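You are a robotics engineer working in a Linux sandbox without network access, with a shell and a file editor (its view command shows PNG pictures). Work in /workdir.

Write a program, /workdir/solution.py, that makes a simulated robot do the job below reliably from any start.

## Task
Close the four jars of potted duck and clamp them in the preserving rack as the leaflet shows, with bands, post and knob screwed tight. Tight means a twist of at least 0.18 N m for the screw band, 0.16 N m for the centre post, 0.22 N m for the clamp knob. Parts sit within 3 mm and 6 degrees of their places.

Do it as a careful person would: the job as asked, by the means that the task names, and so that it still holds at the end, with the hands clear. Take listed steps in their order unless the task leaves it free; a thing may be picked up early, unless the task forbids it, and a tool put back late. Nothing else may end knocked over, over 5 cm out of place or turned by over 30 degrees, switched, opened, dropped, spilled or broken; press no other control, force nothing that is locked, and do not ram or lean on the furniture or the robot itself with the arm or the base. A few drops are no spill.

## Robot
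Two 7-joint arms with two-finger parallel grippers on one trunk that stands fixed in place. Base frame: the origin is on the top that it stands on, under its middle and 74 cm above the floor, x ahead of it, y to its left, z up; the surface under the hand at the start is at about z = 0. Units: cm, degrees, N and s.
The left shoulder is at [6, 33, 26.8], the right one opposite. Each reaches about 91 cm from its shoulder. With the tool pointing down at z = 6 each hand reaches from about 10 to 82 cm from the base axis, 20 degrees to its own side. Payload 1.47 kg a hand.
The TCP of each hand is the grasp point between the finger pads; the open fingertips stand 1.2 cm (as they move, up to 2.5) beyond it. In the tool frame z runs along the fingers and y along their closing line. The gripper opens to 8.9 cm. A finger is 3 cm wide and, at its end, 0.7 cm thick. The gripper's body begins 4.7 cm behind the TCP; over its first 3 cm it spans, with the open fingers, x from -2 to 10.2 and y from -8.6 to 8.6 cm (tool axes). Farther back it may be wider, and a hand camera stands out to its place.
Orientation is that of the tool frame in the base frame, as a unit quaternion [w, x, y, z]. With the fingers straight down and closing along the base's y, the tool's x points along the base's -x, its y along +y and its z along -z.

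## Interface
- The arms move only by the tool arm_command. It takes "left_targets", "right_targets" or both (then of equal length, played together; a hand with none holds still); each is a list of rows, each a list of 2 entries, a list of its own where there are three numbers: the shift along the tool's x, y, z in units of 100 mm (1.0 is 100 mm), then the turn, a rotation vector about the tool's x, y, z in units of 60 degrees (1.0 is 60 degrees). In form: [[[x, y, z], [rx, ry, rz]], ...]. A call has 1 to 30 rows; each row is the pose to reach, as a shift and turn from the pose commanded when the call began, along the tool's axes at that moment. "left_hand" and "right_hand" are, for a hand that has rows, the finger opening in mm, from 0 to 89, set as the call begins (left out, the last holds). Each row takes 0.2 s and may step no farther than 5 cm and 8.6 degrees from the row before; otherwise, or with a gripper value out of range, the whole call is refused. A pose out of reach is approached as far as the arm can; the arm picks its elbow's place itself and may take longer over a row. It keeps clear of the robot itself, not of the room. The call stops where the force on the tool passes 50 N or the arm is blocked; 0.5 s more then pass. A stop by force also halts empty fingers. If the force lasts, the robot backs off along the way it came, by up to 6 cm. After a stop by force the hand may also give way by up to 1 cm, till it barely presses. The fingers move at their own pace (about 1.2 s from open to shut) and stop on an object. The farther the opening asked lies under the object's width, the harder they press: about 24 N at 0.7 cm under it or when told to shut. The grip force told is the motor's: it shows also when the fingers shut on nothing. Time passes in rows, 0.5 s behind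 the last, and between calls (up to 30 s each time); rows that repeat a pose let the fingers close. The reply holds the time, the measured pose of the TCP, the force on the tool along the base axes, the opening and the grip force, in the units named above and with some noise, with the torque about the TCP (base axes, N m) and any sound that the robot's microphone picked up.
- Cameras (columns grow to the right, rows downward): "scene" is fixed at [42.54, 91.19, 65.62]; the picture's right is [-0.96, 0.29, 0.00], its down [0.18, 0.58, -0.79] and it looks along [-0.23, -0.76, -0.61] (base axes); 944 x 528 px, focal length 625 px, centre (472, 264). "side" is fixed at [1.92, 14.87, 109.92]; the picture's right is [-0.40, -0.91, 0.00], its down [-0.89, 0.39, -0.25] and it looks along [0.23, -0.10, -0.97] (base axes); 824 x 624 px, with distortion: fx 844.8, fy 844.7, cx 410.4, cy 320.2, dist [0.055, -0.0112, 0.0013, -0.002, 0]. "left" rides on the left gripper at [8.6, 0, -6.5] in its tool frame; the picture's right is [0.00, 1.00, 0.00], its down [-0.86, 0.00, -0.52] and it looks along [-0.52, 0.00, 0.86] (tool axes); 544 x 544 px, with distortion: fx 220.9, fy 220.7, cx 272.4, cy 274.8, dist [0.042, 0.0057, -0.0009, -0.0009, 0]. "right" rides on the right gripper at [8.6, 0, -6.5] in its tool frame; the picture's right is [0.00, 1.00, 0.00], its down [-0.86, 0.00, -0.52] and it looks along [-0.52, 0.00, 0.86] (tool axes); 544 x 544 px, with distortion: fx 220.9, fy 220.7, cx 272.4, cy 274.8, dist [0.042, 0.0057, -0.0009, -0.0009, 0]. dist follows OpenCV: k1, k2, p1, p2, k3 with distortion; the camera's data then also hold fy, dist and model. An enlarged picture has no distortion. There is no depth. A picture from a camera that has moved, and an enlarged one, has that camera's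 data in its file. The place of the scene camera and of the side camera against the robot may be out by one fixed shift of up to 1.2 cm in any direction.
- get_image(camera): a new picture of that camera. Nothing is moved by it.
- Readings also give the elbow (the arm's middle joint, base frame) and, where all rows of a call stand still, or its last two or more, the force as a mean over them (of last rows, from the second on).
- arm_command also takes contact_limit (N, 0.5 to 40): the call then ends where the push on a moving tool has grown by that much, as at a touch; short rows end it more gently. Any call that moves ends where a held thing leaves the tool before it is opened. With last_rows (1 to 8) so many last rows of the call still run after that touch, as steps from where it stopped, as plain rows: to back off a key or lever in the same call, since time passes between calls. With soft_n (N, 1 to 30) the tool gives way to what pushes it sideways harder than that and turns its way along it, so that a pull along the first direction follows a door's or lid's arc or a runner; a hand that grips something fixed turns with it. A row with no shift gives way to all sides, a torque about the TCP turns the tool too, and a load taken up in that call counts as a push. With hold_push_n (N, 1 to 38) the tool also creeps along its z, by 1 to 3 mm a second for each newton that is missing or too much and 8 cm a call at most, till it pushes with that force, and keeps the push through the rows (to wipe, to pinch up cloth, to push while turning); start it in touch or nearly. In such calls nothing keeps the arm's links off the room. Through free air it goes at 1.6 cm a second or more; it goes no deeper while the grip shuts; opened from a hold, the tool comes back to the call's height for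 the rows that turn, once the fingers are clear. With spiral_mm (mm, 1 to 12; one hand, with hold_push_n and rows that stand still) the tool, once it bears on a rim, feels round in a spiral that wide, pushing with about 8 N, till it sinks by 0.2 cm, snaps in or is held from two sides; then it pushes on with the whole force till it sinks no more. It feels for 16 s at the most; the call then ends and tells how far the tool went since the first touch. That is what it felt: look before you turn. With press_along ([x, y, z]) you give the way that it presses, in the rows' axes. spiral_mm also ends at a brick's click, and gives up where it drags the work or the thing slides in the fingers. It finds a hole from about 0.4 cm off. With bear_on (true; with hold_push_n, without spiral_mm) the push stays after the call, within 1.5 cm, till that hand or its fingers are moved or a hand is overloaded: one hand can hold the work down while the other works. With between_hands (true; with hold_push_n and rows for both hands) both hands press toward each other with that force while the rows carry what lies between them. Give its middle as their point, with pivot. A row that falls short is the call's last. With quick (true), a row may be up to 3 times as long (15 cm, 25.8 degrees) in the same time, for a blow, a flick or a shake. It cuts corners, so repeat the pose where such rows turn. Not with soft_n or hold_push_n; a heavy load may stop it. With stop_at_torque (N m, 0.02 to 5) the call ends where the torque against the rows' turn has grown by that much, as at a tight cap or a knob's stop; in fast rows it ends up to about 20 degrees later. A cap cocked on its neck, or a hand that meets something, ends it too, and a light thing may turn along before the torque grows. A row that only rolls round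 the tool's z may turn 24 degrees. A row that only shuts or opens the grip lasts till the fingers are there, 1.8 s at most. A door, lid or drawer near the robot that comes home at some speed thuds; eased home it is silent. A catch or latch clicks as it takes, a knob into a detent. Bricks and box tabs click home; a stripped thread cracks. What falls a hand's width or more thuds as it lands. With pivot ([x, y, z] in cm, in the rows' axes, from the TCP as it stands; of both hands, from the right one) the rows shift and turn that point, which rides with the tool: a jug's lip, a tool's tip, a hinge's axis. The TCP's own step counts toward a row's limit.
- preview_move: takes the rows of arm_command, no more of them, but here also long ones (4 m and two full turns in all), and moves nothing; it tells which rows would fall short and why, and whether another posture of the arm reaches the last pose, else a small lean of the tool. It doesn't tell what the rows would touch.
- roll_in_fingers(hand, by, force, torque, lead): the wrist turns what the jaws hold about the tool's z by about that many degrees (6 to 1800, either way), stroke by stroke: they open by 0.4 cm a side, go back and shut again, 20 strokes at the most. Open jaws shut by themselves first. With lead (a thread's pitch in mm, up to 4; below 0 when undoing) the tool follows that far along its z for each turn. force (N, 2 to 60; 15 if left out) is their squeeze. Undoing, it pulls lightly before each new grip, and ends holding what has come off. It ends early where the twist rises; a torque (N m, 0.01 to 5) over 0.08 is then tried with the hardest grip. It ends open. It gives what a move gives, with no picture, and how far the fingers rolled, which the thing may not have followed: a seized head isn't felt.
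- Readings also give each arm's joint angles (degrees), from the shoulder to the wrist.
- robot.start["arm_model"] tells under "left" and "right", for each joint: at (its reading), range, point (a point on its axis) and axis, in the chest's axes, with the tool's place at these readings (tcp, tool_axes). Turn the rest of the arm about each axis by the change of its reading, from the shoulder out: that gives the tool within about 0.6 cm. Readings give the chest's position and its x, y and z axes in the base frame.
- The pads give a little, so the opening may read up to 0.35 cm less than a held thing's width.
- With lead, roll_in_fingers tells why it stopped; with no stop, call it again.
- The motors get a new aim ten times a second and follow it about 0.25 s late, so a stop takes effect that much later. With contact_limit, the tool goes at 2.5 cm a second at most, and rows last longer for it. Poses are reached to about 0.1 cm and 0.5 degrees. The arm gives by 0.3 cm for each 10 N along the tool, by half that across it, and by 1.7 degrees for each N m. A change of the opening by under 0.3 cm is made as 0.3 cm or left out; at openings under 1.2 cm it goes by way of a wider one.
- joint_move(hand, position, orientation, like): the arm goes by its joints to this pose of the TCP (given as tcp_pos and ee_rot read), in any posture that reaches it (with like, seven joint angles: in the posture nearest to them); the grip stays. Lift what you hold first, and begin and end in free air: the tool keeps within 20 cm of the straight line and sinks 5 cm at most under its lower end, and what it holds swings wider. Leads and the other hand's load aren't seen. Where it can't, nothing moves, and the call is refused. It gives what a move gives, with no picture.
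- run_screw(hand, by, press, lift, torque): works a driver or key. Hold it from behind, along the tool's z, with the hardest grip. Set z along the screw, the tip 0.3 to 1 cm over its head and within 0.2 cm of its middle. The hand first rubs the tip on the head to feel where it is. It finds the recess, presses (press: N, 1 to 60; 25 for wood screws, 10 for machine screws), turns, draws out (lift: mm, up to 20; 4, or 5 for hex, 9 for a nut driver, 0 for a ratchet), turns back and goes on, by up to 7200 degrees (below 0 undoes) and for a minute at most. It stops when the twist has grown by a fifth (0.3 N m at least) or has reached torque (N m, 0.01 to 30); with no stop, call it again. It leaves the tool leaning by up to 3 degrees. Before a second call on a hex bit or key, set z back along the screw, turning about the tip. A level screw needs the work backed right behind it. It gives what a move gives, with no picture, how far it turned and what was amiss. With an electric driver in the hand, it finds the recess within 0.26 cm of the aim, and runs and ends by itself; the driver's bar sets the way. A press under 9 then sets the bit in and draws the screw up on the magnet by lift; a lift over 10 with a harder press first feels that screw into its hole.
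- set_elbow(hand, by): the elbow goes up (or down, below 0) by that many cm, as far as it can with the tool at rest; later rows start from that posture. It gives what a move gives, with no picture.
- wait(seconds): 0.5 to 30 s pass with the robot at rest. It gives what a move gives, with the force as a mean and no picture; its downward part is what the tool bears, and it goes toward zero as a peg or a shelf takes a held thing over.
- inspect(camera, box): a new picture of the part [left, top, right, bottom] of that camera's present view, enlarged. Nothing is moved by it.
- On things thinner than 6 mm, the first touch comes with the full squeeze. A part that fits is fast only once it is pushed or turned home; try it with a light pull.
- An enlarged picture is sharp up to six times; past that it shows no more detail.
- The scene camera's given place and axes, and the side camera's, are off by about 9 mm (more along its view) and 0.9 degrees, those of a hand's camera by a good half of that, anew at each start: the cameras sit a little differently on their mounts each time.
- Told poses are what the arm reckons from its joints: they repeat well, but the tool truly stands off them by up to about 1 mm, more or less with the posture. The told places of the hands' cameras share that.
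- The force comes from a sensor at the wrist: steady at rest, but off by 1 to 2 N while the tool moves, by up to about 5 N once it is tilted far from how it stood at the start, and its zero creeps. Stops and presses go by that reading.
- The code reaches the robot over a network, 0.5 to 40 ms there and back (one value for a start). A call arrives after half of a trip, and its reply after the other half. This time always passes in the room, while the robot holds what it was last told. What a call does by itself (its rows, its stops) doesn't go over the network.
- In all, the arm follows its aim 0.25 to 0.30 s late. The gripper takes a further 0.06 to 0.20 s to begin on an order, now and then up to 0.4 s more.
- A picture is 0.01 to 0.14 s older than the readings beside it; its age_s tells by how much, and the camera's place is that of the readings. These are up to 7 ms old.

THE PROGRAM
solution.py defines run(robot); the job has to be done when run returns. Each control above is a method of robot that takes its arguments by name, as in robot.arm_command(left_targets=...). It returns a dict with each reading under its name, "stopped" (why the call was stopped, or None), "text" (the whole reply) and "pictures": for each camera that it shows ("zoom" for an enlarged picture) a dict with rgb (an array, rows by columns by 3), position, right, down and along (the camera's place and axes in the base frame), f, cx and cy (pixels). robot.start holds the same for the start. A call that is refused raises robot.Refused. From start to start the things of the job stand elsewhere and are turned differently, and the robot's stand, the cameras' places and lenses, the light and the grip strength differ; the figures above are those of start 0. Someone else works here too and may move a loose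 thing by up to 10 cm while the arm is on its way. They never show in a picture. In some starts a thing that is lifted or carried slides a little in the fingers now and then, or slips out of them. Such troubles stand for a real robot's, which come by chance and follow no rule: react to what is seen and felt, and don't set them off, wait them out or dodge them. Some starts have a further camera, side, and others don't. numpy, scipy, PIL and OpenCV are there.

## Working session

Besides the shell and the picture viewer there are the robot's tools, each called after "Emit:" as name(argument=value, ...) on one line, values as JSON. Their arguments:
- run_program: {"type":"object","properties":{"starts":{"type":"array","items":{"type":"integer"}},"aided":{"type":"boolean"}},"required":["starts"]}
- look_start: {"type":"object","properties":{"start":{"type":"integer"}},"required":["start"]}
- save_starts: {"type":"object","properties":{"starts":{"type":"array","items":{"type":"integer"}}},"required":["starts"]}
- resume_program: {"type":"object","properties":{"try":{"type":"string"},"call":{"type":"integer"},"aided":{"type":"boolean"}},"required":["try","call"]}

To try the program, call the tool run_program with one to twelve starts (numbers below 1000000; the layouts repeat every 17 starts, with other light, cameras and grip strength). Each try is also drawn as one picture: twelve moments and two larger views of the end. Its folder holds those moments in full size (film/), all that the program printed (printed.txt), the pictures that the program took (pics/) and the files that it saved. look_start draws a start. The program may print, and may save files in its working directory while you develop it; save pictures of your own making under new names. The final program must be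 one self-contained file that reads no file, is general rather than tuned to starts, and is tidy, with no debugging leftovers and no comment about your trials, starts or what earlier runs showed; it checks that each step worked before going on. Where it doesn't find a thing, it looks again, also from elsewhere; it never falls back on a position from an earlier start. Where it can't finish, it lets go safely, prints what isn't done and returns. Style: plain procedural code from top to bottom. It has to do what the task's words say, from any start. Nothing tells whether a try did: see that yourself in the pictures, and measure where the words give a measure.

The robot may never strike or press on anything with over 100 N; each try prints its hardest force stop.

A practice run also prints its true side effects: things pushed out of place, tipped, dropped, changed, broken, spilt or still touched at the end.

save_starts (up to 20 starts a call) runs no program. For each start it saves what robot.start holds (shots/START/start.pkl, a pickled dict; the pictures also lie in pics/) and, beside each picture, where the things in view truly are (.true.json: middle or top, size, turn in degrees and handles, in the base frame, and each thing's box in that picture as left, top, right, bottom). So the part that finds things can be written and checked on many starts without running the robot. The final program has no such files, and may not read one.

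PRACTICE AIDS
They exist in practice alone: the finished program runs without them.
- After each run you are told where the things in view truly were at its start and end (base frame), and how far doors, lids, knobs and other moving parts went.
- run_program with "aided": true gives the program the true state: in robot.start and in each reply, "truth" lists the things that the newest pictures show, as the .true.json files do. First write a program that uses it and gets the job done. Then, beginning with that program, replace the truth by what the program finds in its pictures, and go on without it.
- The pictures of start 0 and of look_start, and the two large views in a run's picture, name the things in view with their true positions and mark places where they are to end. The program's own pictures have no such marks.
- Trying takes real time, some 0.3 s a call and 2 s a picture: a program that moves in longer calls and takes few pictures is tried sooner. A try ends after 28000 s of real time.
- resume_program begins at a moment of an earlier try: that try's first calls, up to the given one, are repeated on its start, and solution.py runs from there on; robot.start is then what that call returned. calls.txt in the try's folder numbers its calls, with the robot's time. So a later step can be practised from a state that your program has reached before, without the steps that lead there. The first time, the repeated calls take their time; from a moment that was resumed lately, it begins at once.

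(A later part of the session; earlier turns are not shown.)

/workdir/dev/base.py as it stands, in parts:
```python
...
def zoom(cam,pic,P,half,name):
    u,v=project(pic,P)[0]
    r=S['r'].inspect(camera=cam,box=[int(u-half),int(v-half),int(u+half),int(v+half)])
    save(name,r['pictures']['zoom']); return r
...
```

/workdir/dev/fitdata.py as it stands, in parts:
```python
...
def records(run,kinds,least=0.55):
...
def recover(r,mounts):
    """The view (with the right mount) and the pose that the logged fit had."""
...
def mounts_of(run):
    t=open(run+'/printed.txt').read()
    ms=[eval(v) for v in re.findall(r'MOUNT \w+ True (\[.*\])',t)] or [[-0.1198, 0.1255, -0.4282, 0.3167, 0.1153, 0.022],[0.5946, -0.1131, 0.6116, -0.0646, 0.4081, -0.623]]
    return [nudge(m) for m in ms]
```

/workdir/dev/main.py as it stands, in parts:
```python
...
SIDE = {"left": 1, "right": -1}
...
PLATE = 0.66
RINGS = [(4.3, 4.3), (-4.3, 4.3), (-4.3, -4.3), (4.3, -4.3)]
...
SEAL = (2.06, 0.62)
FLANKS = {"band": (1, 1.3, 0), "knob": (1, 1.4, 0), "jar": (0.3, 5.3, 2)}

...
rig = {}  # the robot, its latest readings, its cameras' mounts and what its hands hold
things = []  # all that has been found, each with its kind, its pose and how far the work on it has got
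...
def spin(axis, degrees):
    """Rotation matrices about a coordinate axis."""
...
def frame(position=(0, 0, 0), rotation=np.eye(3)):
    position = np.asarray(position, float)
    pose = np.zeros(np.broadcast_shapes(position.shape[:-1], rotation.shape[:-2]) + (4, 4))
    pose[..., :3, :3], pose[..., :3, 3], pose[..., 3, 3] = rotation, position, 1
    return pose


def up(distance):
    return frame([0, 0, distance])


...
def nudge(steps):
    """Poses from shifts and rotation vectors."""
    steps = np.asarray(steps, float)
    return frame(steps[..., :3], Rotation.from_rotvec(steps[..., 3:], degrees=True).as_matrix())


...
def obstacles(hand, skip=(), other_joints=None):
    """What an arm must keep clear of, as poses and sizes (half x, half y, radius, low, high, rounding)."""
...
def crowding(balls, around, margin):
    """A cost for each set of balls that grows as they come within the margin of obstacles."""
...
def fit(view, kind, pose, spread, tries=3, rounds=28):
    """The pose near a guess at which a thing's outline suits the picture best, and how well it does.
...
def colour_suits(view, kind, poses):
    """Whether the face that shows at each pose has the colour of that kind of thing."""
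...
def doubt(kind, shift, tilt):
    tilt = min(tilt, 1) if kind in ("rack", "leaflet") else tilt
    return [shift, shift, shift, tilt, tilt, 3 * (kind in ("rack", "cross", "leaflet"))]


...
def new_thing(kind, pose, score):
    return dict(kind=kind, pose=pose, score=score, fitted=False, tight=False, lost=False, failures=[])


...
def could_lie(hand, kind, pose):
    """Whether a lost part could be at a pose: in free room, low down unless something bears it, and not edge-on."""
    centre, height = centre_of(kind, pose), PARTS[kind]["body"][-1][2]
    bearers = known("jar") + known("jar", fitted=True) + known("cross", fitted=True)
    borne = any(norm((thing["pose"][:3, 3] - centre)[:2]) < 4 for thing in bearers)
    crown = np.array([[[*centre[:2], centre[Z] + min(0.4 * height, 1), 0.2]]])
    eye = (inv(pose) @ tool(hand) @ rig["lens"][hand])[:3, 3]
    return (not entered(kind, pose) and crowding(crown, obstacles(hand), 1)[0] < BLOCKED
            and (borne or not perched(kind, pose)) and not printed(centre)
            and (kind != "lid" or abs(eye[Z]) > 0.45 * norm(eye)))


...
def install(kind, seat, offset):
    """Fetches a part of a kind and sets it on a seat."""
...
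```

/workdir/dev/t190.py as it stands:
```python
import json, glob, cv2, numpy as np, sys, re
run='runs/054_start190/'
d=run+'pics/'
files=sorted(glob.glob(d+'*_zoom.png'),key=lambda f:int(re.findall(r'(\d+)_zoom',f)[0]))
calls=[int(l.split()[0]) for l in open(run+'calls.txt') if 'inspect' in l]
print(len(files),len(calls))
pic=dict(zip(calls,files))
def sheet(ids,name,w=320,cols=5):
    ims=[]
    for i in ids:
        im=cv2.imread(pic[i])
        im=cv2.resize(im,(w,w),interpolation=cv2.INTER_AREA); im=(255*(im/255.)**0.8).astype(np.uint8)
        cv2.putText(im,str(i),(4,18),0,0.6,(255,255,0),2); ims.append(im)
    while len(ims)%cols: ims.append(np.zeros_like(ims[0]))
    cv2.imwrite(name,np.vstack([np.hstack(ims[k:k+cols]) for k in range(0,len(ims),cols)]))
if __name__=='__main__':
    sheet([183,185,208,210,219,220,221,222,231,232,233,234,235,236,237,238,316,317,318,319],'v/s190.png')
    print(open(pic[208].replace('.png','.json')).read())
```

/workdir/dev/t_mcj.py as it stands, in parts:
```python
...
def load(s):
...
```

```bash
cd /workdir; cat > dev/t_flank.py <<'EOF'
import sys; sys.path.insert(0,'dev')
from fitdata import *
import main, main_054, pickle
runs=sys.argv[2:]; out=[]
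for run in runs:
    run='runs/'+run
    if not glob.glob(run+'/pics/*zoom.png') or not glob.glob(run+'/fit*.jpg'): print('no pics',run); continue
    try: recs=[r for r in records(run,['jar'],0.62) if 75<r['lean']<105]
    except Exception as e: print(run,e); continue
    for r in recs[:8]:
        v,p=recover(r,mounts_of(run)); p,s=fit(v,'jar',p,doubt('jar',0.2,4),tries=1)
        if s<0.6: continue
        eye=(inv(p)@v['pose'])[:3,3]
        v.pop('distances'); out.append((run,v,p,s))
pickle.dump(out,open(sys.argv[1],'wb')); print(len(out))
EOF
(OMP_NUM_THREADS=1 timeout 250 python dev/t_flank.py /tmp/f1.pk 025_start3 025_start8 026_start11 026_start14 026_start2 028_start120 029_start1 029_start10 029_start13 & OMP_NUM_THREADS=1 timeout 250 python dev/t_flank.py /tmp/f2.pk 029_start9 030_start1 030_start14 030_start2 030_start4 030_start5 030_start7 032_start137 042_start164; wait)
python - <<'EOF'
import sys,pickle; sys.path.insert(0,'/workdir/dev')
import main,main_054; from main import *
D=pickle.load(open('/tmp/f1.pk','rb'))+pickle.load(open('/tmp/f2.pk','rb'))
rng=np.random.default_rng(0); ims=[]
for run,v,p,s in D:
    eye=(inv(p)@v['pose'])[:3,3]-(0,0,5.3); ang=np.degrees(np.arctan2(eye[2],norm(eye[:2])))
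    P=frame(rng.uniform(-0.3,0.3,(60,3)))@p
    row=[main_054.colour_suits(v,'jar',P).mean()]
    for fl in ((0.3,5.3,2),(0.6,5.3,1.7),(1,5.4,1.5)):
        main.FLANKS['jar']=fl; row.append(main.colour_suits(v,'jar',P).mean())
    print(run[5:],'%.2f'%s,'view %4.0f'%ang,np.round(row,2))
EOF
```

```text
no pics runs/025_start3
no pics runs/025_start8
no pics runs/026_start11
no pics runs/026_start14
no pics runs/026_start2
no pics runs/028_start120
no pics runs/029_start1
no pics runs/029_start10
no pics runs/029_start13
0
no pics runs/029_start9
54
030_start1 0.74 view  -10 [1. 1. 1. 1.]
030_start1 0.76 view    0 [1. 1. 1. 1.]
030_start1 0.81 view  -35 [0.98 0.83 1.   1.  ]
030_start1 0.79 view   18 [1. 1. 1. 1.]
030_start1 0.79 view   35 [1. 1. 1. 1.]
030_start1 0.79 view  -34 [0.98 0.9  1.   1.  ]
030_start1 0.82 view    6 [1. 1. 1. 1.]
030_start1 0.81 view   11 [1. 1. 1. 1.]
030_start14 0.70 view   -5 [1.   0.93 0.92 1.  ]
030_start14 0.70 view  -36 [0.75 0.63 0.87 0.98]
030_start14 0.73 view  -24 [0.7  0.9  0.97 1.  ]
030_start14 0.81 view   17 [1. 1. 1. 1.]
030_start14 0.75 view   35 [1. 1. 1. 1.]
030_start14 0.78 view  -36 [0.6  0.22 0.38 0.93]
030_start14 0.75 view    2 [1.   0.75 0.53 0.97]
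030_start14 0.83 view   17 [1. 1. 1. 1.]
030_start2 0.67 view   -5 [1. 1. 1. 1.]
030_start2 0.71 view   -8 [1. 1. 1. 1.]
030_start2 0.74 view    3 [1. 1. 1. 1.]
030_start2 0.73 view   -8 [1. 1. 1. 1.]
030_start2 0.72 view   -8 [0.98 0.5  0.62 0.97]
030_start2 0.73 view   -8 [1. 1. 1. 1.]
030_start2 0.77 view   16 [1.   0.95 1.   1.  ]
030_start2 0.75 view   35 [1. 1. 1. 1.]
030_start4 0.84 view  -41 [0.02 0.77 0.45 0.42]
030_start4 0.84 view  -37 [0.27 0.9  0.85 0.97]
030_start4 0.66 view  -11 [1. 1. 1. 1.]
030_start4 0.69 view   -9 [1. 1. 1. 1.]
030_start4 0.78 view  -37 [0.3  0.82 0.68 0.95]
030_start4 0.78 view   -0 [1. 1. 1. 1.]
030_start4 0.85 view  -37 [0.1  0.77 0.65 0.82]
030_start4 0.67 view   -9 [1. 1. 1. 1.]
030_start5 0.80 view  -31 [0.1  0.93 0.72 0.87]
030_start5 0.77 view    3 [1. 1. 1. 1.]
030_start5 0.79 view   12 [1. 1. 1. 1.]
030_start5 0.74 view   41 [0.78 1.   0.98 0.92]
030_start5 0.82 view   77 [0.   0.85 0.53 0.52]
030_start5 0.81 view   86 [0.   0.25 0.32 0.6 ]
030_start7 0.78 view    0 [1. 1. 1. 1.]
030_start7 0.77 view   41 [0.43 1.   1.   1.  ]
030_start7 0.83 view   77 [0.   0.98 0.52 0.45]
030_start7 0.63 view   27 [1. 1. 1. 1.]
030_start7 0.80 view   27 [1. 1. 1. 1.]
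030_start7 0.85 view   16 [1. 1. 1. 1.]
030_start7 0.75 view   34 [1. 1. 1. 1.]
030_start7 0.79 view   16 [1. 1. 1. 1.]
032_start137 0.73 view  -16 [1. 1. 1. 1.]
032_start137 0.82 view   17 [1. 1. 1. 1.]
032_start137 0.75 view   34 [0.95 1.   1.   1.  ]
032_start137 0.81 view   16 [1. 1. 1. 1.]
042_start164 0.80 view  -27 [1.   0.78 1.   1.  ]
042_start164 0.81 view   14 [1. 1. 1. 1.]
042_start164 0.75 view   32 [1. 1. 1. 1.]
042_start164 0.82 view   11 [1. 1. 1. 1.]
```

```bash
cd /workdir; sed -i 's/"jar": (0.3, 5.3, 2)}/"jar": (1, 5.4, 1.5)}/' dev/main.py; python dev/t190c.py main | tail -7
cat > dev/h190b.py <<'EOF'

def assemble():
    rig['mount']={'left':nudge([0.0269, 0.7377, -1.3564, -0.5531, -0.2367, -0.2454]),'right':nudge([-0.36, -0.2166, -0.8201, 0.2422, 0.1044, 0.2901])}
    rack = new_thing("rack", frame([39.5, 10.35, 0]), 1)
    things.extend([rack, new_thing("leaflet", nudge([53.25, 11.86, -0.44, 0.85, -1.58, 0.43]), 1)])
    def put(kind, pose):
        t = new_thing(kind, pose, 1); t["fitted"] = t["tight"] = True; things.append(t); return t
    put("post", rack["pose"] @ up(PLATE))
    for x, y in RINGS[:3]:
        put("jar", rack["pose"] @ frame([x, y, PLATE]))
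    for kind, x, y, z in [("lid", 26.2, -6, .9), ("lid", 23.2, -21.9, .9), ("lid", 8.9, -14.1, 0), ("lid", 15.5, -4.7, 0), ("cross", 43.8, -11, .9), ("band", 33.2, -6, .9), ("band", 30.6, -32.2, .9), ("band", 33.2, -21.6, .9), ("band", 40.9, -30.7, .9), ("knob", 52, -30.1, 0)]:
        things.append(new_thing(kind, frame([x, y, z]), 1))
    install("jar", rack, frame([*RINGS[3], PLATE]))
_begin = begin
def begin(robot):
    for h in SIDE:
        robot.start.setdefault("pictures", {})[h] = robot.get_image(camera=h)["pictures"][h]
    _begin(robot)
_search = search
_cnt = dict(n=0)
def search(hand, kind):
    _cnt['n'] += 1
    if _cnt['n'] > 3: raise RuntimeError('enough')
    _search(hand, kind)
EOF
cat dev/main.py dev/trace.py dev/h190b.py > solution.py
```

```text
258 [59.24 36.57  2.63] [ 0.95 -0.3   0.  ] 0.73 True False
382 [59.26 36.62  2.67] [ 0.95 -0.3   0.  ] 0.78 True False
383 [59.25 36.62  2.67] [ 0.95 -0.3   0.  ] 0.78 True False
539 [59.19 36.61  2.75] [ 0.95 -0.3  -0.  ] 0.77 True False
inf 0.5581598281860352
draw left [0. 8. 0.] [59.9  38.7   5.14] lean 15 cost 0.5
False 1.5612399578094482
```

Emit:
resume_program(try="054_start190", call=306)

```text
start 190: the program ran to its end; ended at 1066 s after 177 calls; force stops 0; side effects: none; picture: runs/056_start190/film.png
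truly, at the start (base frame, cm): preserving rack middle [39.5, 10.3, 1.0], turned -90.0 degrees; potted duck jar middle [23.8, 40.3, 4.5], turned -37.0 degrees; glass lid middle [26.2, -6.0, 1.6], turned -90.0 degrees; potted duck jar middle [34.3, 36.3, 4.5], turned -134.0 degrees; potted duck jar middle [45.6, 36.2, 4.1], turned 70.0 degrees; glass lid middle [23.2, -21.9, 1.6], turned 93.0 degrees; potted duck jar middle [41.7, 26.9, 4.5], turned -32.0 degrees; glass lid middle [8.9, -14.1, 0.7], turned -125.0 degrees; hold-down cross middle [43.8, -11.0, 1.8], turned -90.0 degrees; screw band middle [33.2, -6.0, 2.0], turned 90.0 degrees; screw band middle [30.6, -32.2, 2.0], turned 55.0 degrees; screw band middle [33.2, -21.6, 2.0], turned 90.0 degrees; screw band middle [40.9, -30.7, 2.0], turned 34.0 degrees; clamp knob middle [52.0, -30.1, 1.1], turned 62.0 degrees; potted duck leaflet middle [62.8, 12.0, 13.3], turned -90.0 degrees; lid board middle [36.8, -17.5, 0.5], turned -90.0 degrees
truly, at the end (base frame, cm): preserving rack middle [39.5, 10.4, 1.0], turned -91.0 degrees; potted duck jar middle [35.1, 6.2, 4.3], turned -128.0 degrees; glass lid middle [26.2, -6.0, 1.6], turned -90.0 degrees; potted duck jar middle [35.2, 14.8, 4.3], turned 64.0 degrees; glass lid middle [15.6, -4.7, 0.7], turned 48.0 degrees; potted duck jar middle [43.8, 6.0, 4.3], turned 13.0 degrees; glass lid middle [23.2, -21.9, 1.6], turned 93.0 degrees; potted duck jar middle [43.8, 14.6, 4.3], turned 103.0 degrees; glass lid middle [8.9, -14.1, 0.7], turned -125.0 degrees; hold-down cross middle [43.8, -11.0, 1.8], turned -90.0 degrees; screw band middle [33.2, -6.0, 2.0], turned 90.0 degrees; screw band middle [30.6, -32.2, 2.0], turned 55.0 degrees; screw band middle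 [33.2, -21.6, 2.0], turned 90.0 degrees; screw band middle [40.9, -30.7, 2.0], turned 34.0 degrees; centre post middle [39.5, 10.4, 6.2], turned 66.0 degrees; clamp knob middle [52.0, -30.1, 1.1], turned 62.0 degrees
----------------------------------------------------------------------------------------------------------------------------------------------------------------------------------------------------------------------------------------------------------------------------------------------------------------------------------------------------------------------------------------------------------------------------------------------------------------------------------------------------------------------------------------------------------------------------------------------------------------------------------------------------------------------------------------------------------------------------------------------------------------------------------------------------------------------------------------------------------------------------------------------------------------------------------------------------------------------------------------------------------------------------------------------------------------------------------------------------------------------------------------------------------------------------------------------------------------------------------------------------------------------------------------------------------------------------------------------------------------------------------------------------------------------------------------------------------------------------------------------------------------------------------------------------------------------------------------------------------------------------------------------------------------------------------------------------------------------------------------------------------------------------------------------------------------------------------------------------------------------------------------------------------------------------------------------------------------------------------------------------------------------------------------------------------------------------------------------------------------------------------------------------------------------------------------------------------------------------------------------------------------------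-----------------------------------------------------------------------------------------------------------------------------------------------------------------------------------------------------------------------------------------------------------------------------------------------------------------------------
```

```bash
cd /workdir; cp dev/main_054.py solution.py; d=$(ls -dt runs/* | head -1); echo $d; grep -E '>>|<<|FINDS|STOP|Stopped|Not done|Trace|Error' $d/printed.txt | tail -60 | cut -c1-260
```

```text
runs/056_start190
[ 635] >> install jar
[ 635] >> search left jar
[ 638] FINDS left jar []
[ 663] FINDS left jar ['[33.14 -5.24  3.34] lean 163 0.58 ', '[ 32.93 -19.94   3.99] lean 148 0.57 ']
[ 702] FINDS left jar []
[ 733] FINDS right jar ['[33.08 -5.76  2.73] lean 175 0.71 ', '[ 32.91 -20.54   3.74] lean 161 0.55 ']
[ 770] FINDS right jar ['[ 30.48 -31.79   2.52] lean 173 0.64 ', '[ 40.59 -30.55   2.3 ] lean 171 0.64 ', '[33.12 -6.66  4.62] lean 11 0.49 ', '[ 30.52 -31.5    4.73] lean 11 0.49 ', '[ 40.35 -30.16   4.51] lean 13 0.47 ']
[ 807] FINDS left jar ['[59.22 36.6   2.66] lean 90 0.76 ']
[ 807] << search 
[ 807] >> draw_out jar [55.79 37.68  2.65] lean 89.9
[ 858] << draw_out True
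[ 858] >> search left jar
[ 861] FINDS left jar ['[59.36 44.63  2.61] lean 89 0.76 ', '[33.1   2.75  2.98] lean 82 0.48 ']
[ 861] << search 
[ 861] >> pick_up left jar [55.92 45.69  2.58] lean 89.5 pitch 90
[ 910] << pick_up True
[ 910] >> set_on left
[ 910] << set_on False
[ 910] >> put_down left
[ 950] arm_c l {'contact_limit': 4} [60.15, 44.45, 4.1] q [-11, 30, -1, 108, 1, 41, 150] gap 5.12 F [0.4, 0.6, -1.3] Tz 0.0  STOP stopped in row 30 (left hand): the force on the tool changed by as much as was asked; the commanded pose now lies on the row's lin
[ 953] << put_down 
[ 953] >> pick_up left jar [55.99 45.73  2.55] lean 90.0 pitch 90
[ 980] << pick_up True
[ 980] >> set_on left
[ 980] << set_on False
[ 980] >> put_down left
[ 995] arm_c l {'contact_limit': 4} [44.77, 47.03, 5.81] q [-40, 76, 5, 54, 30, 134, -153] gap 5.12 F [-0.3, 0.9, 0.0] Tz 0.26  STOP stopped in row 15 (left hand): the force on the tool changed by as much as was asked; the commanded pose now lies on the row's 
[ 998] << put_down 
[ 998] >> pick_up left jar [44.   45.73  1.43] lean 0.1 pitch 0
[1007] << pick_up False
[1007] >> pick_up left jar [45.42 46.42  0.49] lean 0.1 pitch 0
[1016] << pick_up False
[1016] >> pick_up left jar [43.94 46.24  0.6 ] lean 13.8 pitch 0
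[1038] << pick_up True
[1038] >> set_on left
[1050] >> lower_onto left goal [43.73  5.96  0.67]
[1057] << lower_onto True
[1060] << set_on True
[1060] << install 
Not done: 4 x lid not in place.
Not done: 4 x band not in place.
Not done: 1 x cross not in place.
Not done: 1 x knob not in place.
```

```bash
cd /workdir; python - <<'EOF'
s=open('dev/main.py').read()
old='''    crown = np.array([[[*centre[:2], centre[Z] + min(0.4 * height, 1), 0.2]]])
'''
new='''    levels = (1, -1) if kind == "jar" else (min(0.4 * height, 1),)
    core = np.array([[[*centre[:2], centre[Z] + level, 0.2] for level in levels]])
'''
assert old in s; s=s.replace(old,new)
old='crowding(crown, obstacles(hand), 1)'; assert old in s; s=s.replace(old,'crowding(core, obstacles(hand), 1)')
open('dev/main.py','w').write(s)
EOF
cat > dev/t190d.py <<'EOF'
import sys,pickle; sys.path.insert(0,'dev')
from main import *
class R: pass
r=R(); r.start=pickle.load(open('shots/0/start.pkl','rb')); begin(r)
things.extend(t for t in pickle.load(open('dev/s190.pk','rb')) if t['kind']!='jar' or t['fitted'])
for kind, x, y, z in [("band", 33.2, -6, .9), ("band", 30.6, -32.2, .9), ("band", 33.2, -21.6, .9), ("band", 40.9, -30.7, .9)]: things.append(new_thing(kind, frame([x, y, z]), 1))
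def at(c,l): return frame(c,spin(Y,l))@up(-3.6)
print('false',[bool(could_lie('left','jar',at(c,l))) for c,l in [((33.14,-5.24,3.34),163),((32.93,-19.94,3.99),148),((33.08,-5.76,2.73),175),((32.91,-20.54,3.74),161),((30.48,-31.79,2.52),173),((40.59,-30.55,2.3),171)]])
print('real',[bool(could_lie('left','jar',at(c,l))) for c,l in [((59.22,36.6,2.66),90),((59.36,44.63,2.0),90),((43.8,6,4.26),0),((43.8,6,3.5),0),((43.8,4.5,4.6),90),((51.5,20,2.6),90),((30,40,4.5),0),((33.2,-6,5.6),90)]])
D=pickle.load(open('/tmp/f2.pk','rb')); things.clear()
print('recorded',sum(bool(could_lie('left','jar',p)) for _,v,p,s in D),len(D))
import main_054 as o; o.rig.update(rig); print('recorded old',sum(bool(o.could_lie('left','jar',p)) for _,v,p,s in D))
EOF
python dev/t190d.py; diff dev/main_054.py dev/main.py; python -m pyflakes dev/main.py 2>&1 | head; awk 'length>120' dev/main.py | wc -l; df -h /workdir | tail -1
```

```text
false [False, False, False, False, False, False]
real [True, True, True, True, True, True, True, True]
recorded 50 54
recorded old 50
44c44,45
< # with it. SEAL is the ring on which a lid's rubber shows from below.
---
> # with it. SEAL is the ring on which a lid's rubber shows from below. FLANKS are the rings on which the colour
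> # of a lying part is taken, with how far over its axis they are.
91a93
> FLANKS = {"band": (1, 1.3, 0), "knob": (1, 1.4, 0), "jar": (1, 5.4, 1.5)}
270c272,273
<     blocks = [(frame(), (200, 200, 0, -9, 0, 0)), (frame([78, 0, 0]), (10, 200, 0, 0, 200, 0)),
---
>     wall = max([68] + [leaflet["pose"][X, 3] + 19 for leaflet in known("leaflet")])
>     blocks = [(frame(), (200, 200, 0, -9, 0, 0)), (frame([wall + 10, 0, 0]), (10, 200, 0, 0, 200, 0)),
588,589c591,593
<     if kind in ("band", "knob") and (np.abs(poses[..., Z, Z]) < 0.5).all():
<         radius, height = 1, PARTS[kind]["at"]
---
>     if kind in FLANKS and (np.abs(poses[..., Z, Z]) < 0.5).all():
>         radius, height, raised = FLANKS[kind]
>         poses = up(raised) @ poses
635c639,640
<     xs, ys = np.arange(42 if kind == "leaflet" else -9, 66, 0.35), np.arange(-60, 84, 0.35)
---
>     near, far = (42, 66) if kind == "leaflet" else (-9, 72)
>     xs, ys = np.arange(near, far, 0.35), np.arange(-60, 84, 0.35)
763c768,769
<     crown = np.array([[[*centre[:2], centre[Z] + min(0.4 * height, 1), 0.2]]])
---
>     levels = (1, -1) if kind == "jar" else (min(0.4 * height, 1),)
>     core = np.array([[[*centre[:2], centre[Z] + level, 0.2] for level in levels]])
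765c771
<     return (not entered(kind, pose) and crowding(crown, obstacles(hand), 1)[0] < BLOCKED
---
>     return (not entered(kind, pose) and crowding(core, obstacles(hand), 1)[0] < BLOCKED
python3.13: No module named pyflakes
0
/dev/vda        252G   19G   63G  23% /
```

```bash
cd /workdir; cp dev/main.py dev/main_057.py; cp dev/main.py solution.py; python -c "import solution"; rm -rf __pycache__
```

```text
(no output)
```

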